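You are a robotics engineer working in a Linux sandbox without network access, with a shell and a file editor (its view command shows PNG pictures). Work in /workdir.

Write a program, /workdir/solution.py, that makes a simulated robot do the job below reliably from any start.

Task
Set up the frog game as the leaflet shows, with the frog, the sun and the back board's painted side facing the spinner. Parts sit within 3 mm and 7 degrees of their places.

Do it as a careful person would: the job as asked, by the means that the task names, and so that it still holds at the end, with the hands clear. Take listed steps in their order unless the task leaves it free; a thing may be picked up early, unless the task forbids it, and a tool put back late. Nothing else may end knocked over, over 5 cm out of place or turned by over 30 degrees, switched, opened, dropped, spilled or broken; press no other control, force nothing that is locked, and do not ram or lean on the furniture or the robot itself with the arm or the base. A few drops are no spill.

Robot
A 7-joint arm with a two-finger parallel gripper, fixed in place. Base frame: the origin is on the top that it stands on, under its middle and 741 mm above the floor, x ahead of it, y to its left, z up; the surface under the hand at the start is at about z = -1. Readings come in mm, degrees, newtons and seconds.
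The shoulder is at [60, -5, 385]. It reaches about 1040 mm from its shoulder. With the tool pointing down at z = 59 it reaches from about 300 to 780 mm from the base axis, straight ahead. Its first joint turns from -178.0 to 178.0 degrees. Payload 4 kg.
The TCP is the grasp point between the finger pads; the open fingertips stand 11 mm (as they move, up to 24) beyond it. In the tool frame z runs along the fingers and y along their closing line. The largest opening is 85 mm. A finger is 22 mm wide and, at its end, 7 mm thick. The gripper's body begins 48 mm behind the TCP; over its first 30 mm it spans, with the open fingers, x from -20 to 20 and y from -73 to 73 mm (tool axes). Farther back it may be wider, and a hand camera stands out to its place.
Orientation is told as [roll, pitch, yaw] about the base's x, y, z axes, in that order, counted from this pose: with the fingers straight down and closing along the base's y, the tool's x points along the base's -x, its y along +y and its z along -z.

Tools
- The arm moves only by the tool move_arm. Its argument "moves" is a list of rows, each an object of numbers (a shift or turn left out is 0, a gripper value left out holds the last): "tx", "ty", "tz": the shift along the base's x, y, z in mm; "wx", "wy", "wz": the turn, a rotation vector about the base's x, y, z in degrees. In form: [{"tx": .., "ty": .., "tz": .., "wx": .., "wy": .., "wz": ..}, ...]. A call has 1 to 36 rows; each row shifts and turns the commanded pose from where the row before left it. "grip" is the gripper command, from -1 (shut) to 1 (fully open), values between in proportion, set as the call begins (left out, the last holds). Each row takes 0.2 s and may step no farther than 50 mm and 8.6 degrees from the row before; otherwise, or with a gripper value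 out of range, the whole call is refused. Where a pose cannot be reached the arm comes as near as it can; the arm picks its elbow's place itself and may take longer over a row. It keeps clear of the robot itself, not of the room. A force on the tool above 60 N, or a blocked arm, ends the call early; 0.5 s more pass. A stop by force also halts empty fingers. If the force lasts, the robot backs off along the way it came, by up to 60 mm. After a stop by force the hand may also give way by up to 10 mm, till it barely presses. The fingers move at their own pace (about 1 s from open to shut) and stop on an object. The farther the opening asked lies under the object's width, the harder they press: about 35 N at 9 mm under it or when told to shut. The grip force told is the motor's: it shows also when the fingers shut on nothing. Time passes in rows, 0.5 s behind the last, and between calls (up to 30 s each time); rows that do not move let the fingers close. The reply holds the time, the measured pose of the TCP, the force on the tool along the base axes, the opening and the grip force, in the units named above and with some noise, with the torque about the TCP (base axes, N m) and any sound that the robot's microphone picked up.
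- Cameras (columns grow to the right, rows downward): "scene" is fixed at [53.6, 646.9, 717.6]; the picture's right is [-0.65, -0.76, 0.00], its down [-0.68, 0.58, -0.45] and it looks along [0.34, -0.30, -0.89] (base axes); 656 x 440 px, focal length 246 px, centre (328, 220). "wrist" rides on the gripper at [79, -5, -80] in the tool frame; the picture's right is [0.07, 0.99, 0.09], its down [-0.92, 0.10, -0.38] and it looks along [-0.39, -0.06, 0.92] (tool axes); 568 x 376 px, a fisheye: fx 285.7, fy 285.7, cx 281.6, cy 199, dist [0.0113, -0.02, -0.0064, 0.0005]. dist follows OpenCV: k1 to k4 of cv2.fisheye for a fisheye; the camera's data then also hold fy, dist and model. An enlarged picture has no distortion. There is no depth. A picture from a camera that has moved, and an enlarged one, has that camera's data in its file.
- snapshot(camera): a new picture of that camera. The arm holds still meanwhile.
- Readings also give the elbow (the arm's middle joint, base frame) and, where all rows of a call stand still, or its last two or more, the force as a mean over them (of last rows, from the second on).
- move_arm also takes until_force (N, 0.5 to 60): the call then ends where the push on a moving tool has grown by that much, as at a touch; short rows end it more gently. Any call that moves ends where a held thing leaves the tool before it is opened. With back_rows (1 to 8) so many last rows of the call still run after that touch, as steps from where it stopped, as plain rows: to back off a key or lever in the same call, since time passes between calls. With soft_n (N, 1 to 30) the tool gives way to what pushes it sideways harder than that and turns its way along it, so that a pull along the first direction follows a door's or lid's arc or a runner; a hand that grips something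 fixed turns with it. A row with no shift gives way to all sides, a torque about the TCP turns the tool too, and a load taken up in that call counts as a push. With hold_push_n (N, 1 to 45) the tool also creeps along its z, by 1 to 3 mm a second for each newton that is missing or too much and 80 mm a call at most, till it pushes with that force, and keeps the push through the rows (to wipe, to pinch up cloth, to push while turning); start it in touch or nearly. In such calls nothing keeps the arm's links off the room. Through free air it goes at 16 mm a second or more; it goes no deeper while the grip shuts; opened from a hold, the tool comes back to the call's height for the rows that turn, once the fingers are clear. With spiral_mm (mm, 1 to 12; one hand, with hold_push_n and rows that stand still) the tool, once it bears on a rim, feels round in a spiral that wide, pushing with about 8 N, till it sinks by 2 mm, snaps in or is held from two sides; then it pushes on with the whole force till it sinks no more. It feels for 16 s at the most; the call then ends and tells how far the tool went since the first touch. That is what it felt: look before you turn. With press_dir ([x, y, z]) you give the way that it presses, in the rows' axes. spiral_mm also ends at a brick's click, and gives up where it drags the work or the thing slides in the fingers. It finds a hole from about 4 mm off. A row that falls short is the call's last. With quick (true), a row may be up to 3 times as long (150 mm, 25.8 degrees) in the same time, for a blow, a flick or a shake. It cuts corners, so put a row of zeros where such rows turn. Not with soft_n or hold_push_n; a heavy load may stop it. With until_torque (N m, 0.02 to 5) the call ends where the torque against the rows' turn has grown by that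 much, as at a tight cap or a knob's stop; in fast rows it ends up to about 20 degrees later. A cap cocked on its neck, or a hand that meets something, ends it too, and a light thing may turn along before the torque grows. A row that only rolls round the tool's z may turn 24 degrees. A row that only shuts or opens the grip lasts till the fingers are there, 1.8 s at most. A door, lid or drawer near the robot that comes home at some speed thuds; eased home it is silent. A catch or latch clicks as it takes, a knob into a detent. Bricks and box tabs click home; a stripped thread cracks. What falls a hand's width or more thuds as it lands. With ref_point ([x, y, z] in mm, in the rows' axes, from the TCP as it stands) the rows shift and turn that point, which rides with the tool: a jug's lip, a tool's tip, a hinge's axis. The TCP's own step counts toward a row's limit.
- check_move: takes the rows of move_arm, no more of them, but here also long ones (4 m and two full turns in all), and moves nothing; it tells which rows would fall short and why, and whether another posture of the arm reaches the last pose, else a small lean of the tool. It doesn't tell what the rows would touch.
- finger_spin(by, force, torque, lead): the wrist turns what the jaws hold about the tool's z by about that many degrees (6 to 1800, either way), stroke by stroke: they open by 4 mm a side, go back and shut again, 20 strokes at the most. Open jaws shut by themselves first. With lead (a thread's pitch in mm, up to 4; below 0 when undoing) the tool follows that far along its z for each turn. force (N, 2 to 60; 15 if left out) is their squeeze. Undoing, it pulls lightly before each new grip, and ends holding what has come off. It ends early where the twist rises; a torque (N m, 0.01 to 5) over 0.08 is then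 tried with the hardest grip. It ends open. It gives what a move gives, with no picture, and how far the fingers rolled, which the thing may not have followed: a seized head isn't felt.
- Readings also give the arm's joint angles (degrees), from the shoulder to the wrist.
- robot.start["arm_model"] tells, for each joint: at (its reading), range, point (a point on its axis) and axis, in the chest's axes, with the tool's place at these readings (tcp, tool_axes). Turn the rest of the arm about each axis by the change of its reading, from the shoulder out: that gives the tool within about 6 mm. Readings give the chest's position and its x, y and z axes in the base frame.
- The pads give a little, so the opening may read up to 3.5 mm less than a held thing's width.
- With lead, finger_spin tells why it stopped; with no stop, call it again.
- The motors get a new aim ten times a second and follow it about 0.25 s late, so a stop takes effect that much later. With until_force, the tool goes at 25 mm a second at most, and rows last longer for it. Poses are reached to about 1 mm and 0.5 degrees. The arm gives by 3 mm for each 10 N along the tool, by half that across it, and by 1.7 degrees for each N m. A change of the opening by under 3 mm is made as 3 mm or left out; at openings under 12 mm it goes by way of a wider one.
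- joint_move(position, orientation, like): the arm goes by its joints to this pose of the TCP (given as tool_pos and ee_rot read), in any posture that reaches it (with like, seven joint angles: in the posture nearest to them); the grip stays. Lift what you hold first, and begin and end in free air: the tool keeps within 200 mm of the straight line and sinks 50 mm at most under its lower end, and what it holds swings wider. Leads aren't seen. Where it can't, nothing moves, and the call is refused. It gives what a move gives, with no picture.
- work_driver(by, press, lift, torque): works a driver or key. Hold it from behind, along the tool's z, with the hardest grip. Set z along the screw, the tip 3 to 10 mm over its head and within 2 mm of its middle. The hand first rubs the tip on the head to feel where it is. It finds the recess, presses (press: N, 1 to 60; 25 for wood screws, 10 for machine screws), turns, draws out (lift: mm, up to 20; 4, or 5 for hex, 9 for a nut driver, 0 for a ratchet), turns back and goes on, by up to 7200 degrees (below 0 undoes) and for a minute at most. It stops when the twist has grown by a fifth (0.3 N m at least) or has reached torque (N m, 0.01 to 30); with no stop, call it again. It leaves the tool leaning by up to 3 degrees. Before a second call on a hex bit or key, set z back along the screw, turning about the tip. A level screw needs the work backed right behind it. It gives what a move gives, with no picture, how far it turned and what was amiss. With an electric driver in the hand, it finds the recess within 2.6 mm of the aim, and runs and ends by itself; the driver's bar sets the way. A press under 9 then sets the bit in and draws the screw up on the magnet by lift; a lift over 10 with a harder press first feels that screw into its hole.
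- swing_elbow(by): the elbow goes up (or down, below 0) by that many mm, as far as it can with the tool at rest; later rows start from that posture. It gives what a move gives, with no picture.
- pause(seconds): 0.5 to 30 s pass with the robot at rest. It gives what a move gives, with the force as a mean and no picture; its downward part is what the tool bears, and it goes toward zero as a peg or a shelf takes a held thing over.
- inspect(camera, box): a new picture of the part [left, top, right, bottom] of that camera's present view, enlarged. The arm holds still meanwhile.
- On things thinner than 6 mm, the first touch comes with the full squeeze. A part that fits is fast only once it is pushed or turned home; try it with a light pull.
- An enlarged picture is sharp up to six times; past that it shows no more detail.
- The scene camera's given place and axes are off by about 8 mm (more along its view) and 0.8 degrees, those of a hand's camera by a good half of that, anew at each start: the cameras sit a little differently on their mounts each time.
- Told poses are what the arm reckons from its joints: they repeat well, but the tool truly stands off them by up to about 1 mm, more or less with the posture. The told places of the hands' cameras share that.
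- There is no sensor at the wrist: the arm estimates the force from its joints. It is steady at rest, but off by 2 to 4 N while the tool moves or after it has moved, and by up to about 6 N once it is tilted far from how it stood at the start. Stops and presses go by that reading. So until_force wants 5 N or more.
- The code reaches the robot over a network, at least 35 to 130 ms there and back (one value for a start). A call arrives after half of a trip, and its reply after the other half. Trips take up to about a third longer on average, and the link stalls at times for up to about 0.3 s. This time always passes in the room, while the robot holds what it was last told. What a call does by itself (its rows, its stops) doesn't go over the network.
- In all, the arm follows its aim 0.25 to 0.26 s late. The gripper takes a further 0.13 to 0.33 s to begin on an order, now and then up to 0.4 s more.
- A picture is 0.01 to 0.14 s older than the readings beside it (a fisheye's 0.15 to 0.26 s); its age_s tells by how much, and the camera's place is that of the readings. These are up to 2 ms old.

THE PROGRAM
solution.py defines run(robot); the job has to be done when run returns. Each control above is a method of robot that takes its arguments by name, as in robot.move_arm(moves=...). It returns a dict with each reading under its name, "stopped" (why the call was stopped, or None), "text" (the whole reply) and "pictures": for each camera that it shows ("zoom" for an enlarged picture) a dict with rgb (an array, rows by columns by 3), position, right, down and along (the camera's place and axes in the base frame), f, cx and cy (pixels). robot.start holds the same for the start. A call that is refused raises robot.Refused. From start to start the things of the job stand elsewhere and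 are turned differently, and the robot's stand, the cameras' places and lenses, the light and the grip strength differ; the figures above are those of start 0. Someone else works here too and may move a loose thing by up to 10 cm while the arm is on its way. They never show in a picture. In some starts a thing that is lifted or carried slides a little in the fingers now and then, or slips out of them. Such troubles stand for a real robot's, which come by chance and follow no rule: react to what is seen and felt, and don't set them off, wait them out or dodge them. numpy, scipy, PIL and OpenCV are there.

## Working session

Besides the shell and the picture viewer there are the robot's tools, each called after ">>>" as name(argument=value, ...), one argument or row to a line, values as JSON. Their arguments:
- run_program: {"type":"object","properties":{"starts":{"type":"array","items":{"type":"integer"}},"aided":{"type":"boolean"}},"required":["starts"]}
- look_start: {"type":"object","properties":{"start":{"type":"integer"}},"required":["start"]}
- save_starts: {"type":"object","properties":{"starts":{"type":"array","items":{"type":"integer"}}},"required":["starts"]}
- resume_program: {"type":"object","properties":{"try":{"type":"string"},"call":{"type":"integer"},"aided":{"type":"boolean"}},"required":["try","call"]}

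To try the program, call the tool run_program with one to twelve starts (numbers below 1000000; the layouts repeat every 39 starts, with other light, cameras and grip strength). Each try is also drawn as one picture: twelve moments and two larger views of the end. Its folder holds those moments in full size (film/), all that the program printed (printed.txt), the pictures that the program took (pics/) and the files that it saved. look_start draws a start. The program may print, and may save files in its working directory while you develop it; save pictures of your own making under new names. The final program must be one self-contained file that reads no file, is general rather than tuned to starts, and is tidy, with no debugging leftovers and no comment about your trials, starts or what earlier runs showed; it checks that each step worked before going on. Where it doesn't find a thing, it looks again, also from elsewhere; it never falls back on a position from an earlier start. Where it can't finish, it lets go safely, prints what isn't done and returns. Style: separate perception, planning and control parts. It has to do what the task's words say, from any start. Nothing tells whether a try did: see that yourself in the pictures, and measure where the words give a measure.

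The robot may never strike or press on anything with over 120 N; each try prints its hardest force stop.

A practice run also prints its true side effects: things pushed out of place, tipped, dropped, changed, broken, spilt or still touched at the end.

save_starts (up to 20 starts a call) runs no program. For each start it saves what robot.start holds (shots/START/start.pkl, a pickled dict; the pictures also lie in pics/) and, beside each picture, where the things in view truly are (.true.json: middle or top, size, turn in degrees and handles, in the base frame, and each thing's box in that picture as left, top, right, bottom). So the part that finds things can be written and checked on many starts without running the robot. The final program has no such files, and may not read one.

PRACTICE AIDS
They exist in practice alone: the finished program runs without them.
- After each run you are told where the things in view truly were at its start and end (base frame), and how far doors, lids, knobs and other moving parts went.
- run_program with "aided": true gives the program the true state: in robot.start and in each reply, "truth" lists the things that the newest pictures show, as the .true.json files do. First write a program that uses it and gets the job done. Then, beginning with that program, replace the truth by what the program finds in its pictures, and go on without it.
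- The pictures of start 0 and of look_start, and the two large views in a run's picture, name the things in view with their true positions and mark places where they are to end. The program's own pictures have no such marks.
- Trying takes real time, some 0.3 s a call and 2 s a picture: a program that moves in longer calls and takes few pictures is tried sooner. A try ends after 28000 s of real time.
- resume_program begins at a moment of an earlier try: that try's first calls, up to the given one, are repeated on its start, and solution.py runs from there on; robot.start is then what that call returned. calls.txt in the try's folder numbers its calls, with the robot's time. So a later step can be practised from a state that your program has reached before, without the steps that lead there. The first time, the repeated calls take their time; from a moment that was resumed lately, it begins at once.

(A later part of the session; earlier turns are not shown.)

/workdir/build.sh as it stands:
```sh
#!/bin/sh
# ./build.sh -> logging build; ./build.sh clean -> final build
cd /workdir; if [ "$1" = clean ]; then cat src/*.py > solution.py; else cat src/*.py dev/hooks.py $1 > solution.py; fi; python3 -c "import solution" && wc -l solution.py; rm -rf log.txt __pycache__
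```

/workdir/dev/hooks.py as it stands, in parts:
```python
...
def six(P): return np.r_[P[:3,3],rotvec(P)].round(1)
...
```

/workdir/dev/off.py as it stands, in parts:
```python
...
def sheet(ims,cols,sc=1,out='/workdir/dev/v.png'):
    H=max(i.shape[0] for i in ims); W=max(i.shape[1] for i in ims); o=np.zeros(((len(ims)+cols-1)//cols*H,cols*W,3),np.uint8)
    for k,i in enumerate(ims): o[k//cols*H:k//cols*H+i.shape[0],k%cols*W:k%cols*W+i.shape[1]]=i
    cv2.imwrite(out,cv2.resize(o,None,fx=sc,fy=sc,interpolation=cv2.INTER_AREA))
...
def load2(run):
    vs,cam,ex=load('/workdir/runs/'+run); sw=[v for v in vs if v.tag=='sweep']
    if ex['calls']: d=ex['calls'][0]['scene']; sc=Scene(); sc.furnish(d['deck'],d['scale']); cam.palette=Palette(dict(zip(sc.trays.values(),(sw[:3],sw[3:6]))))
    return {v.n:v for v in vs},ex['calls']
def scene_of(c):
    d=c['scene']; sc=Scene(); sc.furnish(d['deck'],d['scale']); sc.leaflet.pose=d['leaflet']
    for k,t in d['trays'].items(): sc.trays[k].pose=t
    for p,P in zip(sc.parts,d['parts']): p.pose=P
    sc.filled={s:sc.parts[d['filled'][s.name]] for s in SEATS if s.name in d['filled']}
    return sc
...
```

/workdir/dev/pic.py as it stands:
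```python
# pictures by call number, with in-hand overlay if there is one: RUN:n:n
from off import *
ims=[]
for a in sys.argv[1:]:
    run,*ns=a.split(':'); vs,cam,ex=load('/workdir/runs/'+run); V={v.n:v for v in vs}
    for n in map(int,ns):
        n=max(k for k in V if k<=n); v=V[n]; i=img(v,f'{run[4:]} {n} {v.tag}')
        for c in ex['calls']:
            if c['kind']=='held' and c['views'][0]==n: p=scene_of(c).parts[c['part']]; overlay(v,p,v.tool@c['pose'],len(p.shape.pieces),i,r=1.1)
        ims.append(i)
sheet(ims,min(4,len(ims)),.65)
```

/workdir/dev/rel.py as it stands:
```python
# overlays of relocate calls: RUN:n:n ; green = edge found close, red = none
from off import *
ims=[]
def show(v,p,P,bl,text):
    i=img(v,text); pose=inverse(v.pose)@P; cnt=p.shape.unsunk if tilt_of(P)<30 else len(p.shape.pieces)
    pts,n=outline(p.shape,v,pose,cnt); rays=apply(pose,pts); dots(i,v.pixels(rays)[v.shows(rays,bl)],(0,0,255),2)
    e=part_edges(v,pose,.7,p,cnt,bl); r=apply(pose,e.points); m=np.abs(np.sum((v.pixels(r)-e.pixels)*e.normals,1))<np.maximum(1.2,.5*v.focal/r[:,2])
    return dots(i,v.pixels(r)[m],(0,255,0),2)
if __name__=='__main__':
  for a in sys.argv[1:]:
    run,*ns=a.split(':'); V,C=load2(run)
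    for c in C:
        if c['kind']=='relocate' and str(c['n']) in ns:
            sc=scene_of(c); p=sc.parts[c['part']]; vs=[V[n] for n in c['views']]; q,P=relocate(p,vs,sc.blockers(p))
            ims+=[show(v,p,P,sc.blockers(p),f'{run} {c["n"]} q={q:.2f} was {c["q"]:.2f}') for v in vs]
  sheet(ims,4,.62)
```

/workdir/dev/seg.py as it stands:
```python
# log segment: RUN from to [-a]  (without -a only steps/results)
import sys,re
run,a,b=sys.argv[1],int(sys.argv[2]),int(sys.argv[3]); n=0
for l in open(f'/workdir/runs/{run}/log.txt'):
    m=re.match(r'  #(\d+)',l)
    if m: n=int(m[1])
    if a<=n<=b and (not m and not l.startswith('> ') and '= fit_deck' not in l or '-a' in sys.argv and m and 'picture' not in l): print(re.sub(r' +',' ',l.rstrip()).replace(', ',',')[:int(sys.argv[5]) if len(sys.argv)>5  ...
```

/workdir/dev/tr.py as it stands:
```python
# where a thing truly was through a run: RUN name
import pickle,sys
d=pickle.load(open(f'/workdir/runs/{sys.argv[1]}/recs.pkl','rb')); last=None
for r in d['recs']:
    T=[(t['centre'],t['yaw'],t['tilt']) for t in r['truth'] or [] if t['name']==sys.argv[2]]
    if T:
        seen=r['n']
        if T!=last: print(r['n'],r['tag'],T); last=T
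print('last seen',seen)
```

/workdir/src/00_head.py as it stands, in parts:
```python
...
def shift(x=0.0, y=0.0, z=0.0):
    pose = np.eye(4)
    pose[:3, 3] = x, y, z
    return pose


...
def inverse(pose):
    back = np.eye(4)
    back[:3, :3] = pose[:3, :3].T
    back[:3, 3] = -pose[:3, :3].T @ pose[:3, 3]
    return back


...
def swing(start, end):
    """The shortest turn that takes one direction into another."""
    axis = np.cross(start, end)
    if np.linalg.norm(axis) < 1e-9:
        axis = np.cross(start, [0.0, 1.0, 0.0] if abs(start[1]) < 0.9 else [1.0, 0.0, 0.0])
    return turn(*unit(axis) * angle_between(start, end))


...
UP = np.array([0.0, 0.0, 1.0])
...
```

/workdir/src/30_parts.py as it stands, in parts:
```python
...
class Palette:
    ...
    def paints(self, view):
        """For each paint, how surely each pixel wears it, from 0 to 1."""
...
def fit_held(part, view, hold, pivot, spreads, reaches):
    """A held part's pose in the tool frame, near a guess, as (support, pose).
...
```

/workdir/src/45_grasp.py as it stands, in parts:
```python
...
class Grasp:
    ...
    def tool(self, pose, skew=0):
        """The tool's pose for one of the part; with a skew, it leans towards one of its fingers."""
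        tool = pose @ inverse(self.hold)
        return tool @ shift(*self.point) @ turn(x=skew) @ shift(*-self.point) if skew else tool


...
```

```bash
cd /workdir && sed -i "s/wrapm(Fitter,'drag',lambda s,r,p:near_truth(RB\[0\],p,p.pose))/wrapm(Fitter,'drag')/" dev/hooks.py && ./build.sh && sed -n 323,362p runs/016_start130/log.txt | grep 'until\|hold_push\|^=' | cut -c1-200 | head
```

```text
2247 solution.py
= fit_deck 0.0s [ 0.1  0.3  0.  -0.  -0.   0. ] sup=0.99 cov=0.41
= fit_held 0.0s bridge [-0.7 -0.2 -0.8 -0.   3.  -0. ] sup=1.00 bridge c=[504.  304.5 127.2] yaw=57.7 tilt=3.0 | err [0.  0.5 1.2] yaw -122.0 tilt 0
  #226 290.2 move_ {'moves': 8, 'until_force': 14.0} [505.7, 306.0, 97.1] [0.2, -2.7, -122.3] F [-3.4, -1.4, 12.5] gap 14.8 74.9 J [37 54  3 83 -1 46 24] 
= lower None [ 0.8 -0.5  3.  -0.2 -0.4  0.1]
  #227 306.2 move_ {'moves': 2, 'hold_push_n': 14.0, 'spiral_mm': 4.5, 'press_dir': [0, 0, -1]} [495.7, 304.5, 95.6] [0.7, -3.2, -123.1] F [0.6, -6.9, 9.9] gap 14.8 75.0 J [38 53  3 85 -1 45 22] ['the
= press_home True [-6.3  6.8  1.5 -0.7  0.1 -0.7]
= relocate 0.1s q=0.99 bridge c=[495.2 302.7  57.3] yaw=56.9 tilt=0.0 | err [-0.8 -0.3  0.3] yaw -123.0 tilt 0
= choose cost 1.1 (0, 0, 37) (0, 1, 0) gcost 0.0 open 28 pick [609.  38.  94.  -5.  14.  19.] put [617.  38.  95.  -5.  14.  20.]
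  #240 320.5 move_ {'moves': 10, 'until_force': 10} [497.9, 306.5, 94.4] [-0.1, -15.0, -123.4] F [-0.5, 0.4, -0.4] gap 28.0 0.1 J [40 60  5 69  0 65 20] 
  #243 324.1 move_ {'moves': 4, 'until_force': 30} [497.6, 307.0, 114.7] [-0.1, -14.9, -122.8] F [-0.5, 0.9, -1.6] gap 14.8 74.7 J [40 58  5 69  1 67 20] 
```

>>> run_program(
  starts=[25,27,28,31,32,33,34,35,37,38,24,17],
  aided=true,
)

```text
start 25: the program ran to its end; ended at 495 s after 359 calls; force stops 0; side effects: none; picture: runs/019_start25/film.png
truly, at the start (base frame, mm): frog game deck middle [486.0, 17.0, 26.0], turned -141.0 degrees; spinner post middle [763.0, 172.0, 27.0], turned 39.0 degrees; spinner post middle [307.0, -107.0, 27.0], turned 128.0 degrees; spinner middle [236.0, -38.0, 29.0], turned 19.0 degrees; bridge middle [672.0, 276.0, 29.0], turned 129.0 degrees; bridge middle [597.0, 216.0, 29.0], turned -51.0 degrees; brass frog middle [689.0, 119.0, 33.0], turned -52.0 degrees; painted back board middle [215.0, -179.0, 54.0], turned -52.0 degrees; sun face middle [324.0, -168.0, 48.0], turned 43.0 degrees; frog game leaflet middle [637.0, -183.0, 130.0], turned -144.0 degrees; spinner board middle [265.0, -140.0, 12.0], turned -142.0 degrees
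truly, at the end (base frame, mm): frog game deck middle [486.0, 17.0, 26.0], turned -141.0 degrees; spinner post middle [419.0, 44.0, 69.0], turned 39.0 degrees; spinner post middle [472.0, 89.0, 69.0], turned -141.0 degrees; spinner middle [446.0, 66.0, 85.0], turned 39.0 degrees; bridge middle [379.0, -1.0, 70.0], turned 39.0 degrees; bridge middle [526.0, 118.0, 70.0], turned -141.0 degrees; brass frog middle [498.0, 2.0, 74.0], turned -142.0 degrees; painted back board middle [541.0, -52.0, 95.0], turned -141.0 degrees; sun face middle [542.0, -52.0, 169.0], turned -141.0 degrees; frog board middle [681.0, 188.0, 5.0], turned -141.0 degrees; spinner board middle [265.0, -140.0, 12.0], turned -142.0 degrees
truly, parts that move: bread bin lid turns from 0 (shut) to 78 (open) degrees: -0 at the start, -0 to -0 on the way, -0 at the end
The frog game is set up.

start 27: the program ran to its end; ended at 505 s after 384 calls; force stops 0; side effects: none; picture: runs/019_start27/film.png
truly, at the start (base frame, mm): frog game deck middle [442.0, 155.0, 21.0], turned -122.0 degrees; spinner post middle [651.0, 393.0, 22.0], turned 58.0 degrees; spinner post middle [332.0, -13.0, 22.0], turned 155.0 degrees; spinner middle [287.0, -55.0, 24.0], turned -34.0 degrees; bridge middle [533.0, 460.0, 24.0], turned 148.0 degrees; bridge middle [484.0, 380.0, 24.0], turned -32.0 degrees; brass frog middle [600.0, 321.0, 27.0], turned 148.0 degrees; painted back board middle [274.0, -111.0, 48.0], turned -31.0 degrees; sun face middle [381.0, -64.0, 43.0], turned 75.0 degrees; frog board middle [570.0, 382.0, 1.0], turned -122.0 degrees; frog game leaflet middle [661.0, 7.0, 125.0], turned -123.0 degrees
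truly, at the end (base frame, mm): frog game deck middle [442.0, 155.0, 21.0], turned -122.0 degrees; spinner post middle [371.0, 159.0, 63.0], turned 58.0 degrees; spinner post middle [407.0, 218.0, 63.0], turned -122.0 degrees; spinner middle [389.0, 189.0, 79.0], turned 58.0 degrees; bridge middle [349.0, 104.0, 64.0], turned 58.0 degrees; bridge middle [447.0, 262.0, 64.0], turned -122.0 degrees; brass frog middle [458.0, 146.0, 68.0], turned -122.0 degrees; painted back board middle [516.0, 110.0, 89.0], turned -122.0 degrees; sun face middle [515.0, 109.0, 161.0], turned -122.0 degrees; frog board middle [570.0, 382.0, 1.0], turned -122.0 degrees; spinner board middle [306.0, -57.0, 8.0], turned -121.0 degrees
truly, parts that move: bread bin lid turns from 0 (shut) to 78 (open) degrees: -0 at the start, -0 to -0 on the way, -0 at the end
The frog game is set up.

start 28: the program ran to its end; ended at 471 s after 363 calls; force stops 0; side effects: none; picture: runs/019_start28/film.png
truly, at the start (base frame, mm): frog game deck middle [340.0, 410.0, 19.0], turned -94.0 degrees; spinner post middle [416.0, 726.0, 20.0], turned -177.0 degrees; spinner post middle [317.0, 209.0, 20.0], turned 0.0 degrees; spinner middle [239.0, 215.0, 22.0], turned 111.0 degrees; bridge middle [279.0, 729.0, 22.0], turned 176.0 degrees; bridge middle [273.0, 635.0, 22.0], turned -4.0 degrees; brass frog middle [405.0, 637.0, 26.0], turned 176.0 degrees; painted back board middle [304.0, 94.0, 46.0], turned -7.0 degrees; sun face middle [412.0, 164.0, 41.0], turned 98.0 degrees; frog game leaflet middle [612.0, 402.0, 123.0], turned -95.0 degrees; spinner board middle [311.0, 157.0, 6.0], turned -97.0 degrees; frog board middle [350.0, 677.0, -1.0], turned -94.0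 degrees
truly, at the end (base frame, mm): frog game deck middle [340.0, 410.0, 19.0], turned -94.0 degrees; spinner post middle [274.0, 380.0, 61.0], turned -94.0 degrees; spinner post middle [280.0, 450.0, 61.0], turned 86.0 degrees; spinner middle [277.0, 415.0, 78.0], turned 85.0 degrees; bridge middle [281.0, 320.0, 62.0], turned -94.0 degrees; bridge middle [294.0, 508.0, 62.0], turned -94.0 degrees; brass frog middle [358.0, 409.0, 66.0], turned -94.0 degrees; painted back board middle [427.0, 403.0, 87.0], turned -94.0 degrees; sun face middle [427.0, 404.0, 160.0], turned -94.0 degrees; spinner board middle [311.0, 157.0, 6.0], turned -97.0 degrees; frog board middle [350.0, 677.0, -1.0], turned -94.0 degrees
The frog game is set up.

start 31: the program ran to its end; ended at 635 s after 463 calls; force stops 0; side effects: none; picture: runs/019_start31/film.png
truly, at the start (base frame, mm): frog game deck middle [484.0, 65.0, 22.0], turned -129.0 degrees; spinner post middle [672.0, 330.0, 23.0], turned -117.0 degrees; spinner post middle [339.0, -86.0, 23.0], turned 55.0 degrees; spinner middle [305.0, -131.0, 25.0], turned -49.0 degrees; bridge middle [568.0, 393.0, 25.0], turned 146.0 degrees; bridge middle [521.0, 323.0, 25.0], turned -34.0 degrees; brass frog middle [624.0, 266.0, 28.0], turned 146.0 degrees; painted back board middle [283.0, -173.0, 47.0], turned -33.0 degrees; sun face middle [384.0, -164.0, 42.0], turned 51.0 degrees; frog board middle [599.0, 322.0, 4.0], turned -124.0 degrees; frog game leaflet middle [693.0, -35.0, 129.0], turned -126.0 degrees
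truly, at the end (base frame, mm): frog game deck middle [484.0, 65.0, 22.0], turned -129.0 degrees; spinner post middle [421.0, 76.0, 60.0], turned -129.0 degrees; spinner post middle [461.0, 124.0, 60.0], turned 51.0 degrees; spinner middle [441.0, 101.0, 75.0], turned 51.0 degrees; bridge middle [395.0, 30.0, 61.0], turned 51.0 degrees; bridge middle [501.0, 159.0, 61.0], turned -130.0 degrees; brass frog middle [497.0, 54.0, 65.0], turned -129.0 degrees; painted back board middle [545.0, 15.0, 83.0], turned -129.0 degrees; sun face middle [545.0, 15.0, 149.0], turned -129.0 degrees; frog board middle [599.0, 322.0, 4.0], turned -124.0 degrees; frog game leaflet middle [693.0, -35.0, 129.0], turned -126.0 degrees
sun: it does not go into its seat; trying again.
The frog game is set up.

start 32: the program ran to its end; ended at 537 s after 414 calls; force stops 0; side effects: none; picture: runs/019_start32/film.png
truly, at the start (base frame, mm): frog game deck middle [493.0, 63.0, 19.0], turned -126.0 degrees; spinner post middle [730.0, 281.0, 20.0], turned 49.0 degrees; spinner post middle [353.0, -93.0, 20.0], turned 41.0 degrees; spinner middle [274.0, -95.0, 22.0], turned 150.0 degrees; bridge middle [625.0, 366.0, 22.0], turned 139.0 degrees; bridge middle [563.0, 295.0, 22.0], turned -41.0 degrees; brass frog middle [668.0, 218.0, 25.0], turned 139.0 degrees; painted back board middle [278.0, -179.0, 46.0], turned -41.0 degrees; sun face middle [415.0, -166.0, 41.0], turned 47.0 degrees; frog game leaflet middle [685.0, -109.0, 123.0], turned -130.0 degrees; spinner board middle [319.0, -132.0, 6.0], turned -131.0 degrees; frog board middle [649.0, 283.0, -1.0], turned -131.0 degrees
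truly, at the end (base frame, mm): frog game deck middle [493.0, 63.0, 19.0], turned -126.0 degrees; spinner post middle [423.0, 72.0, 61.0], turned 54.0 degrees; spinner post middle [464.0, 128.0, 61.0], turned 54.0 degrees; spinner middle [443.0, 100.0, 77.0], turned -126.0 degrees; bridge middle [397.0, 18.0, 62.0], turned 54.0 degrees; bridge middle [506.0, 169.0, 62.0], turned 54.0 degrees; brass frog middle [509.0, 52.0, 66.0], turned -126.0 degrees; painted back board middle [563.0, 12.0, 87.0], turned -126.0 degrees; sun face middle [564.0, 13.0, 159.0], turned -126.0 degrees; frog board middle [649.0, 283.0, -1.0], turned -131.0 degrees; spinner board middle [319.0, -132.0, 6.0], turned -131.0 degrees
left bridge: it slipped out of the fingers; trying again.
The frog game is set up.

start 33: the program ran to its end; ended at 682 s after 515 calls; force stops 0; side effects: none; picture: runs/019_start33/film.png
truly, at the start (base frame, mm): frog game deck middle [478.0, 140.0, 21.0], turned -114.0 degrees; spinner post middle [686.0, 387.0, 22.0], turned 139.0 degrees; spinner post middle [336.0, -16.0, 22.0], turned 152.0 degrees; spinner middle [307.0, -68.0, 23.0], turned -25.0 degrees; bridge middle [574.0, 459.0, 23.0], turned 145.0 degrees; bridge middle [522.0, 384.0, 23.0], turned -35.0 degrees; brass frog middle [632.0, 319.0, 27.0], turned 145.0 degrees; painted back board middle [284.0, -115.0, 47.0], turned -28.0 degrees; sun face middle [375.0, -58.0, 42.0], turned 61.0 degrees; frog board middle [607.0, 381.0, 1.0], turned -125.0 degrees; frog game leaflet middle [682.0, 10.0, 125.0], turned -119.0 degrees
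truly, at the end (base frame, mm): frog game deck middle [478.0, 140.0, 21.0], turned -114.0 degrees; spinner post middle [436.0, 196.0, 61.0], turned 66.0 degrees; spinner post middle [408.0, 135.0, 61.0], turned -114.0 degrees; spinner middle [423.0, 166.0, 77.0], turned 66.0 degrees; bridge middle [395.0, 79.0, 63.0], turned 66.0 degrees; bridge middle [469.0, 244.0, 63.0], turned -114.0 degrees; brass frog middle [495.0, 133.0, 67.0], turned -115.0 degrees; painted back board middle [555.0, 106.0, 87.0], turned -114.0 degrees; sun face middle [555.0, 105.0, 158.0], turned -115.0 degrees; frog board middle [607.0, 381.0, 1.0], turned -125.0 degrees; spinner board middle [312.0, -61.0, 8.0], turned -118.0 degrees
spinner: it has moved; trying again.
right bridge: it slipped out of the fingers; trying again.
The frog game is set up.

start 34: the program ran to its end; ended at 463 s after 361 calls; force stops 0; side effects: none; picture: runs/019_start34/film.png
truly, at the start (base frame, mm): frog game deck middle [537.0, 74.0, 23.0], turned -134.0 degrees; spinner post middle [810.0, 256.0, 24.0], turned -48.0 degrees; spinner post middle [388.0, -36.0, 24.0], turned -56.0 degrees; spinner middle [342.0, 35.0, 25.0], turned 123.0 degrees; bridge middle [718.0, 338.0, 25.0], turned 136.0 degrees; bridge middle [659.0, 276.0, 25.0], turned 136.0 degrees; brass frog middle [750.0, 201.0, 29.0], turned 136.0 degrees; painted back board middle [313.0, -108.0, 48.0], turned -46.0 degrees; sun face middle [397.0, -101.0, 43.0], turned 41.0 degrees
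truly, at the end (base frame, mm): frog game deck middle [537.0, 74.0, 23.0], turned -134.0 degrees; spinner post middle [475.0, 92.0, 61.0], turned -135.0 degrees; spinner post middle [519.0, 136.0, 61.0], turned 46.0 degrees; spinner middle [498.0, 115.0, 76.0], turned 46.0 degrees; bridge middle [445.0, 47.0, 62.0], turned 46.0 degrees; bridge middle [563.0, 168.0, 62.0], turned 46.0 degrees; brass frog middle [550.0, 63.0, 66.0], turned -134.0 degrees; painted back board middle [594.0, 19.0, 84.0], turned -134.0 degrees; sun face middle [593.0, 20.0, 150.0], turned -134.0 degrees; spinner board middle [354.0, -69.0, 11.0], turned -136.0 degrees; frog board middle [736.0, 261.0, 5.0], turned -134.0 degrees
The frog game is set up.

start 35: the program ran to its end; ended at 482 s after 360 calls; force stops 0; side effects: none; picture: runs/019_start35/film.png
truly, at the start (base frame, mm): frog game deck middle [508.0, 8.0, 19.0], turned -141.0 degrees; spinner post middle [770.0, 164.0, 20.0], turned 38.0 degrees; spinner post middle [323.0, -83.0, 20.0], turned -150.0 degrees; spinner middle [242.0, -64.0, 21.0], turned 27.0 degrees; bridge middle [687.0, 263.0, 21.0], turned 128.0 degrees; bridge middle [616.0, 208.0, 21.0], turned -52.0 degrees; brass frog middle [700.0, 116.0, 25.0], turned 128.0 degrees; painted back board middle [243.0, -158.0, 45.0], turned -47.0 degrees; sun face middle [354.0, -132.0, 40.0], turned 44.0 degrees; frog board middle [694.0, 181.0, 0.0], turned -142.0 degrees
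truly, at the end (base frame, mm): frog game deck middle [508.0, 8.0, 19.0], turned -141.0 degrees; spinner post middle [445.0, 34.0, 59.0], turned 39.0 degrees; spinner post middle [497.0, 75.0, 59.0], turned -141.0 degrees; spinner middle [471.0, 56.0, 74.0], turned 39.0 degrees; bridge middle [408.0, -8.0, 60.0], turned 39.0 degrees; bridge middle [547.0, 102.0, 60.0], turned -141.0 degrees; brass frog middle [520.0, -7.0, 64.0], turned -141.0 degrees; painted back board middle [561.0, -56.0, 84.0], turned -141.0 degrees; sun face middle [561.0, -56.0, 153.0], turned -141.0 degrees; frog board middle [694.0, 181.0, 0.0], turned -142.0 degrees; spinner board middle [286.0, -117.0, 6.0], turned -137.0 degrees; frog game leaflet middle [654.0, -183.0, 124.0], turned -141.0 degrees
The frog game is set up.

start 37: the program ran to its end; ended at 494 s after 361 calls; force stops 0; side effects: none; picture: runs/019_start37/film.png
truly, at the start (base frame, mm): frog game deck middle [511.0, -23.0, 21.0], turned -143.0 degrees; spinner post middle [821.0, 133.0, 22.0], turned 47.0 degrees; spinner post middle [340.0, -135.0, 22.0], turned 36.0 degrees; spinner middle [314.0, -58.0, 23.0], turned 138.0 degrees; bridge middle [734.0, 230.0, 23.0], turned 130.0 degrees; bridge middle [665.0, 173.0, 23.0], turned -50.0 degrees; brass frog middle [752.0, 82.0, 27.0], turned 130.0 degrees; painted back board middle [246.0, -193.0, 47.0], turned -58.0 degrees; sun face middle [370.0, -191.0, 42.0], turned 39.0 degrees; frog game leaflet middle [693.0, -215.0, 126.0], turned -146.0 degrees; spinner board middle [298.0, -162.0, 8.0], turned -148.0 degrees
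truly, at the end (base frame, mm): frog game deck middle [511.0, -23.0, 21.0], turned -143.0 degrees; spinner post middle [447.0, 5.0, 61.0], turned -143.0 degrees; spinner post middle [500.0, 46.0, 61.0], turned 37.0 degrees; spinner middle [473.0, 25.0, 77.0], turned -143.0 degrees; bridge middle [409.0, -38.0, 62.0], turned 37.0 degrees; bridge middle [550.0, 71.0, 62.0], turned -143.0 degrees; brass frog middle [521.0, -37.0, 66.0], turned -142.0 degrees; painted back board middle [561.0, -89.0, 86.0], turned -143.0 degrees; sun face middle [561.0, -89.0, 156.0], turned -143.0 degrees; frog board middle [744.0, 147.0, 1.0], turned -140.0 degrees; spinner board middle [298.0, -162.0, 8.0], turned -148.0 degrees
The frog game is set up.

start 38: the program ran to its end; ended at 473 s after 368 calls; force stops 0; side effects: none; picture: runs/019_start38/film.png
truly, at the start (base frame, mm): frog game deck middle [468.0, 168.0, 25.0], turned -123.0 degrees; spinner post middle [699.0, 406.0, 26.0], turned 46.0 degrees; spinner post middle [303.0, 9.0, 26.0], turned 144.0 degrees; spinner middle [240.0, 48.0, 27.0], turned 40.0 degrees; bridge middle [599.0, 473.0, 27.0], turned 144.0 degrees; bridge middle [550.0, 405.0, 27.0], turned -36.0 degrees; brass frog middle [649.0, 345.0, 30.0], turned 144.0 degrees; painted back board middle [243.0, -73.0, 49.0], turned -36.0 degrees; sun face middle [365.0, -49.0, 44.0], turned 57.0 degrees; frog board middle [627.0, 401.0, 7.0], turned -126.0 degrees; frog game leaflet middle [685.0, 36.0, 132.0], turned -128.0 degrees
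truly, at the end (base frame, mm): frog game deck middle [468.0, 168.0, 25.0], turned -123.0 degrees; spinner post middle [404.0, 174.0, 62.0], turned 56.0 degrees; spinner post middle [438.0, 225.0, 62.0], turned -124.0 degrees; spinner middle [422.0, 199.0, 76.0], turned 56.0 degrees; bridge middle [384.0, 125.0, 63.0], turned 56.0 degrees; bridge middle [475.0, 263.0, 63.0], turned -124.0 degrees; brass frog middle [481.0, 159.0, 66.0], turned -123.0 degrees; painted back board middle [532.0, 127.0, 85.0], turned -124.0 degrees; sun face middle [532.0, 126.0, 149.0], turned -123.0 degrees; spinner board middle [276.0, -28.0, 13.0], turned -126.0 degrees; frog board middle [627.0, 401.0, 7.0], turned -126.0 degrees
The frog game is set up.

start 24: the program ran to its end; ended at 507 s after 367 calls; force stops 0; side effects: none; picture: runs/019_start24/film.png
truly, at the start (base frame, mm): frog game deck middle [554.0, 110.0, 21.0], turned -127.0 degrees; spinner post middle [794.0, 316.0, 22.0], turned 45.0 degrees; spinner post middle [408.0, -41.0, 22.0], turned 141.0 degrees; spinner middle [313.0, -15.0, 24.0], turned -91.0 degrees; bridge middle [701.0, 404.0, 24.0], turned 135.0 degrees; bridge middle [638.0, 342.0, 24.0], turned -45.0 degrees; brass frog middle [731.0, 261.0, 27.0], turned 135.0 degrees; painted back board middle [329.0, -114.0, 47.0], turned -47.0 degrees; sun face middle [431.0, -88.0, 42.0], turned 43.0 degrees; frog board middle [718.0, 324.0, 2.0], turned -135.0 degrees
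truly, at the end (base frame, mm): frog game deck middle [554.0, 110.0, 21.0], turned -127.0 degrees; spinner post middle [488.0, 120.0, 61.0], turned 53.0 degrees; spinner post middle [528.0, 172.0, 61.0], turned -127.0 degrees; spinner middle [508.0, 146.0, 76.0], turned -127.0 degrees; bridge middle [462.0, 71.0, 62.0], turned -127.0 degrees; bridge middle [569.0, 209.0, 62.0], turned -127.0 degrees; brass frog middle [569.0, 99.0, 66.0], turned -128.0 degrees; painted back board middle [619.0, 59.0, 85.0], turned -127.0 degrees; sun face middle [618.0, 59.0, 154.0], turned -127.0 degrees; frog board middle [718.0, 324.0, 2.0], turned -135.0 degrees; spinner board middle [372.0, -74.0, 9.0], turned -137.0 degrees
The frog game is set up.

start 17: the program ran to its end; ended at 1020 s after 587 calls; force stops 0; side effects: none; picture: runs/019_start17/film.png
truly, at the start (base frame, mm): frog game deck middle [363.0, 400.0, 20.0], turned -93.0 degrees; spinner post middle [426.0, 703.0, 21.0], turned 85.0 degrees; spinner post middle [335.0, 186.0, 21.0], turned -19.0 degrees; spinner middle [246.0, 179.0, 22.0], turned -6.0 degrees; bridge middle [289.0, 709.0, 22.0], turned 175.0 degrees; bridge middle [281.0, 615.0, 22.0], turned -5.0 degrees; brass frog middle [413.0, 614.0, 26.0], turned 175.0 degrees; painted back board middle [309.0, 73.0, 48.0], turned -13.0 degrees; sun face middle [395.0, 161.0, 42.0], turned 75.0 degrees; frog game leaflet middle [602.0, 304.0, 124.0], turned -94.0 degrees; spinner board middle [323.0, 135.0, 6.0], turned -103.0 degrees; frog board middle [358.0, 656.0, -1.0], turned -95.0 degrees
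truly, at the end (base frame, mm): frog game deck middle [363.0, 400.0, 20.0], turned -93.0 degrees; spinner post middle [298.0, 369.0, 62.0], turned 87.0 degrees; spinner post middle [303.0, 439.0, 62.0], turned 87.0 degrees; spinner middle [300.0, 404.0, 79.0], turned 87.0 degrees; bridge middle [305.0, 309.0, 64.0], turned -93.0 degrees; bridge middle [315.0, 497.0, 64.0], turned -93.0 degrees; brass frog middle [382.0, 398.0, 68.0], turned -93.0 degrees; painted back board middle [451.0, 395.0, 89.0], turned -93.0 degrees; sun face middle [413.0, 225.0, 24.0], turned 176.0 degrees; spinner board middle [323.0, 135.0, 6.0], turned -103.0 degrees; frog game leaflet middle [602.0, 304.0, 124.0], turned -94.0 degrees
sun: it slipped out of the fingers; trying again.
sun: the hand cannot take it as it lies; trying again.
sun: the hand cannot take it as it lies; trying again.
sun: the hand cannot take it as it lies; trying again.
sun: the hand cannot take it as it lies; trying again.
sun: the hand cannot take it as it lies; trying again.
sun: the hand cannot take it as it lies; trying again.
Stopped: the hand cannot take it as it lies.
Not in place: sun.
```

```bash
cd /workdir; ./dev/sum.sh 019 | grep -v REFUSED | cut -c1-150; cd dev; python3 tr.py 019_start17 'sun face' | tail -3; grep -n 'picture study sun' ../runs/019_start17/log.txt | tail -3; cat t18.py; cat last.py; python3 last.py 019_start17
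```

```text
== runs/019_start17 s=1.0519 sup=0.992 true 1.0576 END 1019.8 cpu 282.921
   miss [0.3, 1.1, 0.6, 0.9, 0.9, 0.8, 1.5]
    spinner #189: held [0.1, 0.1, 5.4, -0.6, 0.2, 0.2] 0.97 err [-0.6 0.2 -0.5] ya
    sun: insert failed #333: it slipped out of the fingers
    sun: drag failed #424: the hand cannot take it as it lies
    sun: drag failed #451: the hand cannot take it as it lies
    sun: drag failed #478: the hand cannot take it as it lies
    sun: drag failed #505: the hand cannot take it as it lies
    sun: drag failed #532: the hand cannot take it as it lies
    sun: drag failed #559: the hand cannot take it as it lies
    sun: drag failed #586: the hand cannot take it as it lies
== runs/019_start24 s=0.9811 sup=0.997 true 0.9846 END 506.4 cpu 40.67997
   miss [0.5, 0.5, 0.8, 1.1, 1.1, 0.5, 1.1, 1.0]
== runs/019_start25 s=1.0603 sup=0.997 true 1.0615 END 494.7 cpu 44.26232
   miss [0.5, 0.6, 0.4, 1.0, 0.9, 0.4, 0.6, 0.7]
== runs/019_start27 s=1.0370 sup=0.994 true 1.0384 END 505.0 cpu 45.50348
   miss [0.2, 1.0, 0.2, 1.0, 0.7, 0.6, 0.7, 0.9]
== runs/019_start28 s=1.0446 sup=0.988 true 1.0461 END 470.8 cpu 43.78601
   miss [0.7, 0.9, 0.8, 0.5, 0.9, 0.1, 1.0, 1.0]
== runs/019_start31 s=0.9329 sup=0.917 true 0.9384 END 635.1 cpu 44.95368
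   miss [0.6, 0.8, 0.5, 0.3, 0.8, 0.6, 0.6, 0.5]
    sun #356: lower None [-1.4 5.9 14.7 0.8 0.5 0. ]
    sun #358: press_home False [-5. 2.2 26.3 0.5 0.4 0.4]
    sun #370: lower None [-0.5 4.1 15. 0.6 0.2 -0.1]
    sun #372: press_home False [ 1.4 -0.6 26.1 0.4 0. 0.4]
    sun #380: lower None [-1.3 4.5 14.9 0.5 0.6 -0.1]
    sun #382: press_home False [-4.8 1. 26.2 0.2 0.6 0.3]
    sun: insert failed #382: it does not go into its seat
== runs/019_start32 s=1.0381 sup=0.996 true 1.0384 END 536.7 cpu 46.10866
   miss [1.0, 0.4, 0.4, 1.0, 1.2, 0.9, 1.1, 1.2]
    left bridge: pick failed #219: it slipped out of the fingers
    right bridge #313: held [-0.9, -0.4, 2.8, -0.1, -4.5, -0.1] 0.94 err [1. 1.7 2.7] yaw 5
    sun #386: held [-0.0, -0.5, 3.4, 0.3, -0.5, 0.1] 0.99 err [-0.2 -0.3 0.2] ya
== runs/019_start33 s=1.0122 sup=0.982 true 1.0153 END 681.5 cpu 57.11163
   miss [0.7, 0.7, 0.5, 0.7, 0.4, 0.7, 0.8, 0.7]
    spinner: pick failed #234: it has moved
    spinner #260: q=0.50 spinner c=[267.2 307.6 27.1] yaw=32.0 tilt=84.5 | err [12.2 14.6 20.1] yaw 38.0 tilt 0
    right bridge: insert failed #352: it slipped out of the fingers
== runs/019_start34 s=0.9424 sup=0.985 true 0.9461 END 463.4 cpu 38.14329
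   miss [1.2, 1.0, 0.8, 1.4, 0.6, 1.4, 0.9, 0.7]
== runs/019_start35 s=0.9900 sup=0.996 true 0.9961 END 482.2 cpu 41.74448
   miss [0.8, 0.5, 0.7, 1.2, 0.9, 0.8, 0.8, 1.1]
    right post #152: held [-0.0, 0.0, 0.0, 0.0, 0.0, 0.0] 0.3 err [1.2 1.2 0.4] yaw 3
== runs/019_start37 s=1.0030 sup=0.997 true 1.0038 END 494.2 cpu 41.59790
   miss [0.7, 0.6, 0.4, 0.9, 0.6, 0.5, 0.3, 0.3]
== runs/019_start38 s=0.9199 sup=0.898 true 0.9230 END 472.7 cpu 40.85196
   miss [0.7, 0.9, 0.4, 1.0, 1.5, 0.8, 1.1, 1.3]
337 find_deck [([410.0, 225.0, 24.0], 157.0, 89)]
381 find_deck [([413.0, 225.0, 24.0], 176.0, 92)]
last seen 585
802:  #558 picture study sun f=749
838:  #581 picture study sun f=768
841:  #585 picture study sun f=745
from off import *
for a in sys.argv[1:]:
    run,*n=a.split(':'); V,C=load2(run); c=[c for c in C if c['kind']=='choose' and (not n or c['n']<=int(n[0]))][-1]; sc=scene_of(c); p=sc.parts[c['part']]
    seat=[s for s in SEATS if s not in sc.filled][0]; goals,things=sc.seat_poses(seat),sc.things(p); t=time.time(); out=[]
    for k in range(6):
        plan=next(transfers(p,[p.pose],goals,things),None); ok=plan is not None
        plan=plan or next(detours(p,goals,sc.free_areas(),things),None)
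        if plan:
            out.append(f'g{p.kind.grips.index(plan.grasp.grip)}:{plan.cost:.0f}:{180-tilt_of(plan.grasp.tool(plan.start)):.0f}/{180-tilt_of(plan.grasp.tool(plan.goal)):.0f}>{tilt_of(plan.goal):.0f}'); p.pose=plan.goal
        else:
            s=sc.support_of(p.middle); d=next(drags(p,s,(40,70,110,160) if s is sc.table else (25,40),things),None)
            if not d: break
            out.append(f'drag {(sc.ground[:3,:3].T@d[1][:3,3]).round()} lean {180-tilt_of(d[0]):.0f}'); p.pose=d[1]@p.pose
        out[-1]+=f'({time.time()-t:.0f}s)'; t=time.time()
        if ok: break
    print(run,p.kind.name,ok,*out)
# last relocate views of runs, with overlay: last.py RUN[:n] ...
from off import *
ims=[]
for a in sys.argv[1:]:
    run,*n=a.split(':'); V,C=load2(run); c=[c for c in C if c['kind']=='relocate' and (not n or c['n']<=int(n[0]))][-1]; sc=scene_of(c); p=sc.parts[c['part']]
    print(run,c['n'],p.kind.name,'q %.2f'%c['q'],'up',c['pose'][2,:3],'at',apply(inverse(sc.ground)@c['pose'],p.shape.middle).round())
    for k in c['views'][-2:]: ims.append(overlay(V[k],p,c['pose'],len(p.shape.pieces),img(V[k],f'{run[4:]} {k}'),sc.blockers(p)))
sheet(ims,4,.7)
019_start17 585 sun q 0.94 up [-0.92  0.39 -0.03] at [171.  61.  33.]
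```

View /workdir/dev/v.png

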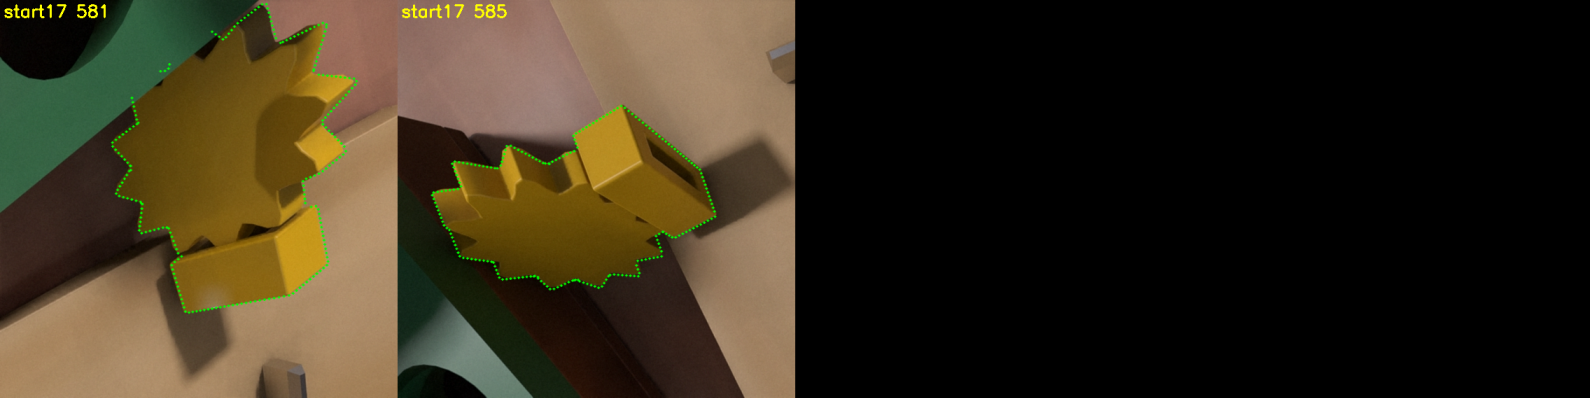

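```bash
cd /workdir/dev && python3 seg.py 019_start31 335 372 -a 260 | grep -v pause | cut -c1-260 | head -40; python3 seg.py 019_start31 383 470 | cut -c1-150 | grep -v locate\ ; python3 pic.py 019_start31:352:353:366 019_start35:152
```

```text
 #337 444.5 move_ {'moves': 8} [306.4,-134.4,146.8] [0.2,0.0,71.7] F [0.8,1.2,-2.5] gap 26.0 0.1 J [-11 28 23 137 -33 20 -44]
= relocate 0.1s q=0.97 sun c=[ 384. -163.7 42.3] yaw=50.5 tilt=0.0 | err [0. 0.3 0.3] yaw 51.0 tilt 0
= front_votes 0.0s 1.28
= choose cost 0.4 g0 sun tilt 0>0 gcost 0.0 open 21 skew 0 pick [ 363. -27. 74. 0. 0. -103.] put [484. 2. 180. -0. -0. 49.]
 #341 447.1 move_ {'moves': 1,'grip': -0.5058823529411764} [306.9,-134.2,146.6] [0.3,0.0,71.8] F [0.8,1.4,-2.4] gap 20.8 0.1 J [-11 28 23 137 -33 20 -45]
 #342 448.8 move_ {'moves': 6} [384.4,-164.2,121.7] [-0.2,-0.2,49.9] F [0.8,0.9,-0.9] gap 20.8 0.1 J [ -6 38 29 123 -41 28 -63]
 #345 452.5 move_ {'moves': 10,'until_force': 10} [384.7,-163.6,73.8] [-0.2,-0.2,50.5] F [1.7,0.9,-2.2] gap 20.8 0.0 J [-13 45 20 124 -48 19 -56]
 #346 453.2 move_ {'moves': 1} [384.4,-163.6,73.6] [0.3,0.0,50.5] F [1.4,0.3,-0.6] gap 20.8 0.1 J [-12 45 21 123 -47 20 -57]
 trim [-0.7 -0.1 -0.1] -> [-0.4 -0.1 0.1] 1
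 #347 455.0 move_ {'moves': 1,'grip': -1.0} [384.3,-163.6,73.5] [0.3,0.0,50.5] F [1.3,0.0,-0.6] gap 7.8 94.0 J [-12 45 21 123 -47 20 -57]
 #348 456.5 move_ {'moves': 5,'until_force': 30} [384.0,-163.7,94.4] [0.3,-0.1,50.5] F [0.5,0.3,-3.1] gap 7.8 0.5 J [-10 42 24 123 -44 24 -59]
= pick gap 7.8 width 7.7
 #350 463.1 move_ {'moves': 30} [543.8,14.7,203.8] [0.0,0.1,-129.2] F [0.3,0.4,-2.7] gap 7.8 93.6 J [ -5 37 -10 95 8 48 42]
= hold_seen 0.1s sun [ 0. 0. -0. 0. 0. 0.] sup=0.73 sun c=[544. 14.6 172.8] yaw=-129.3 tilt=0.2 | err [ 1. 0.6 13.8] yaw -129.0 tilt 3
 #354 465.2 move_ {'moves': 1} [543.1,15.9,203.8] [0.0,0.1,-129.3] F [0.1,0.4,-2.7] gap 7.8 93.8 J [ -5 37 -10 95 8 48 42]
 #355 466.1 move_ {'moves': 2,'until_force': 10} [543.9,15.4,197.9] [0.0,0.1,-129.3] F [0.2,-0.2,-1.6] gap 7.8 93.2 J [ -5 38 -10 96 8 48 42]
 trim [ 0. 0.2 -0.6] -> [ 0. 0.2 -0.6] 0
 #356 467.7 move_ {'moves': 8,'until_force': 14.0} [548.4,13.1,194.9] [0.8,0.5,-129.4] F [0.1,-0.4,-0.3] gap 7.8 93.8 J [ -5 38 -10 96 8 46 42] ['stopped in row 5: the force on the tool changed by as much as was asked; the commanded pose now lies on the ro']
= lower None [-1.4 5.9 14.7 0.8 0.5 0. ]
 #357 484.9 move_ {'moves': 2,'hold_push_n': 14.0,'spiral_mm': 4.5,'press_dir': [0,0,-1]} [549.3,17.1,195.2] [1.0,0.5,-129.0] F [0.5,-1.0,4.7] gap 7.8 93.8 J [ -4 38 -10 96 9 46 42] ['the tool went since the first touch: [0.5,4.7,0.4]']
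 #358 485.8 move_ {'moves': 2} [548.1,18.1,206.5] [0.5,0.4,-129.0] F [-0.2,1.0,-1.7] gap 7.8 93.7 J [ -4 37 -10 95 8 48 42]
= press_home False [-5. 2.2 26.3 0.5 0.4 0.4]
 #360 486.6 move_ {'moves': 1} [543.8,15.7,204.0] [0.0,0.2,-129.5] F [0.4,-0.3,-2.5] gap 7.8 93.8 J [ -5 37 -10 95 8 48 42]
= hold_seen 0.0s sun [ 0. 0. -0. 0. 0. 0.] sup=0.71 sun c=[544.1 16.2 172.4] yaw=-129.5 tilt=0.3 | err [ 1.1 0.2 14.4] yaw -129.0 tilt 2
 #364 488.6 move_ {'moves': 1} [543.7,15.5,203.6] [0.2,-0.3,-129.5] F [-0.2,0.7,-3.1] gap 7.8 93.7 J [ -4 37 -10 95 8 49 42]
 #365 489.6 move_ {'moves': 2,'until_force': 10} [543.2,15.9,198.0] [0.0,0.2,-129.0] F [0.3,-0.4,-1.5] gap 7.8 93.3 J [ -5 38 -10 96 8 47 42]
 #366 490.3 move_ {'moves': 1} [543.2,16.0,197.5] [0.0,0.2,-129.5] F [0.3,-0.5,-2.4] gap 7.8 93.8 J [ -5 38 -10 96 8 47 42]
 #367 491.1 move_ {'moves': 1} [544.2,15.7,197.0] [0.0,0.2,-129.6] F [0.3,0.9,-2.6] gap 7.8 93.9 J [ -5 38 -10 96 8 47 42]
 #368 491.8 move_ {'moves': 1} [544.1,15.6,198.2] [0.2,-0.3,-129.6] F [0.3,0.6,-3.3] gap 7.8 93.3 J [ -4 38 -10 95 8 48 41]
 #369 492.6 move_ {'moves': 1} [543.4,15.8,197.0] [0.0,0.1,-129.0] F [0.5,-0.1,-3.2] gap 7.8 93.4 J [ -5 38 -10 96 8 47 42]
 trim [ 0.4 -0.2 -0.7] -> [ 0.2 -0.1 0.3] 4
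 #370 494.2 move_ {'moves': 8,'until_force': 14.0} [546.5,13.8,195.2] [0.6,0.2,-129.5] F [0.6,0.5,-2.7] gap 7.8 93.8 J [ -5 38 -10 96 8 46 42] ['stopped in row 5: the force on the tool changed by as much as was asked; the commanded pose now lies on the ro']
= lower None [-0.5 4.1 15. 0.6 0.2 -0.1]
 #371 511.3 move_ {'moves': 2,'hold_push_n': 14.0,'spiral_mm': 4.5,'press_dir': [0,0,-1]} [543.7,14.1,195.6] [0.8,0.1,-129.0] F [0.0,-2.4,7.4] gap 7.8 93.3 J [ -5 37 -10 96 9 46 42] ['the tool went since the first touch: [-4.9,0.5,0.5]']
 #372 512.2 move_ {'moves': 2} [542.0,15.3,206.3] [0.4,0.0,-129.0] F [-0.1,0.8,-1.3] gap 7.8 93.5 J [ -5 37 -10 96 8 48 42]
= press_home False [ 1.4 -0.6 26.1 0.4 0. 0.4]
= review ['frog','left post','right post','spinner','left bridge','right bridge','back board']
= front_votes 0.0s -1.28
= choose cost 1.2 g0 sun tilt 0>0 gcost 0.0 open 21 skew 0 pick [412. 38. 58. -1. 15. 3.] put [544. 9. 180. -10. 11. 42.]
 trim [-0.3 -0.1 0. ] -> [-0.3 -0.1 0. ] 0
= pick gap 7.8 width 7.7
= hold_seen 0.0s sun [-0. 0. -0. 0. 0. 0.] sup=1.00 sun c=[543.7 16.3 172.7] yaw=-129.7 tilt=0.2 | err [ 0.7 0.3 -0.3] yaw -129.0 tilt 0
 trim [-0.4 0. -0.8] -> [ 0.2 -0.3 0.2] 2
= lower None [-0.4 0.5 0.2 0.1 -0. 0.1]
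= press_home True [-0.4 0.5 0.2 0.1 -0. 0.1]
= front_votes 0.0s 1.02
= fill sun miss [0.5 0.4]
= review ['frog','left post','right post','spinner','left bridge','right bridge','back board','sun']
END 635.1 cpu 44.953687706
```

View /workdir/dev/v.png

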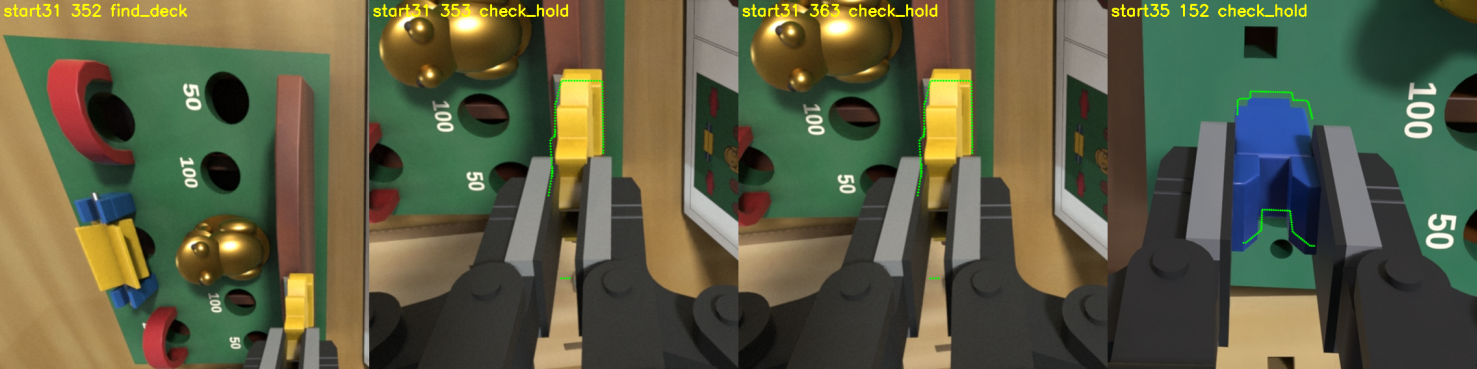

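```bash
cd /workdir/dev && cat > t25.py <<'E'
from rel import *
for a in sys.argv[1:]:
    run,n=a.split(':'); V,C=load2(run); c=[c for c in C if c['kind']=='held' and c['n']==int(n)][0]; v=V[int(n)]; p=scene_of(c).parts[c['part']]
    pivot=shift(*c['point'])@swing(UP,-v.tool[2,:3]*[1,0,1]); R=[]
    for doubt,down in itertools.product((.7,5),range(0,25,6)):
        s,h=fit_held(p,v,pivot@shift(z=down)@inverse(pivot)@c['guess'],pivot,[doubt,.4,7,.4,3,.4],(6,4,2.5,1.5,1,.6)); R.append((s,h))
        print(doubt,down,round(s,2),six(inverse(pivot)@h@inverse(c['guess'])@pivot))
    p.shape.unsunk=len(p.shape.pieces); ims+=[show(v,p,v.tool@max(R,key=first_of)[1],(),a),cv2.cvtColor((v.paints[p.kind.paint]*255).astype('u1'),8)]
sheet(ims,4,.7)
E
python3 t25.py 019_start31:353 019_start35:152
```

```text
0.7 0 0.82 [ 0.1 -0.2  8.6  0.1  0.4  0.1]
0.7 6 0.96 [-0.1 -0.2 13.3  0.3 -2.3  0. ]
0.7 12 0.96 [-0.3 -0.3 13.7  0.2 -2.2  0. ]
0.7 18 0.96 [-0.5 -0.3 14.   0.2 -2.1  0. ]
0.7 24 0.96 [-0.7 -0.3 14.2  0.2 -2.  -0. ]
5 0 0.87 [-0.1 -0.2 11.1  0.2 -0.9  0.1]
5 6 0.96 [ 0.3 -0.2 12.8  0.3 -2.5  0.1]
5 12 0.97 [-0.1 -0.2 13.4  0.2 -2.3  0. ]
5 18 0.96 [-0.1 -0.3 13.6  0.2 -2.4  0. ]
5 24 0.97 [-0.3 -0.3 13.8  0.2 -2.3  0. ]
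0.7 0 1.0 [-0.7 -0.6 -1.9  0.  -0.4  0. ]
0.7 6 1.0 [-0.8 -0.6 -1.8  0.1 -0.3  0. ]
0.7 12 1.0 [-0.9 -0.6 -1.6  0.1 -0.3  0. ]
0.7 18 0.36 [ 0.7  0.  21.6  0.1  1.9 -0.1]
0.7 24 0.37 [ 0.8  0.  21.5  0.1  1.8 -0.1]
5 0 1.0 [-2.7 -0.5  1.6  0.   0.9  0. ]
5 6 1.0 [-3.  -0.4  2.1 -0.   1.   0.1]
5 12 0.99 [-3.2 -0.4  2.5  0.   1.1  0.1]
5 18 0.49 [ 4.1 -0.  15.   0.1 -0.4 -0.1]
5 24 0.45 [ 2.5 -0.  18.3  0.1  0.6 -0.1]
```

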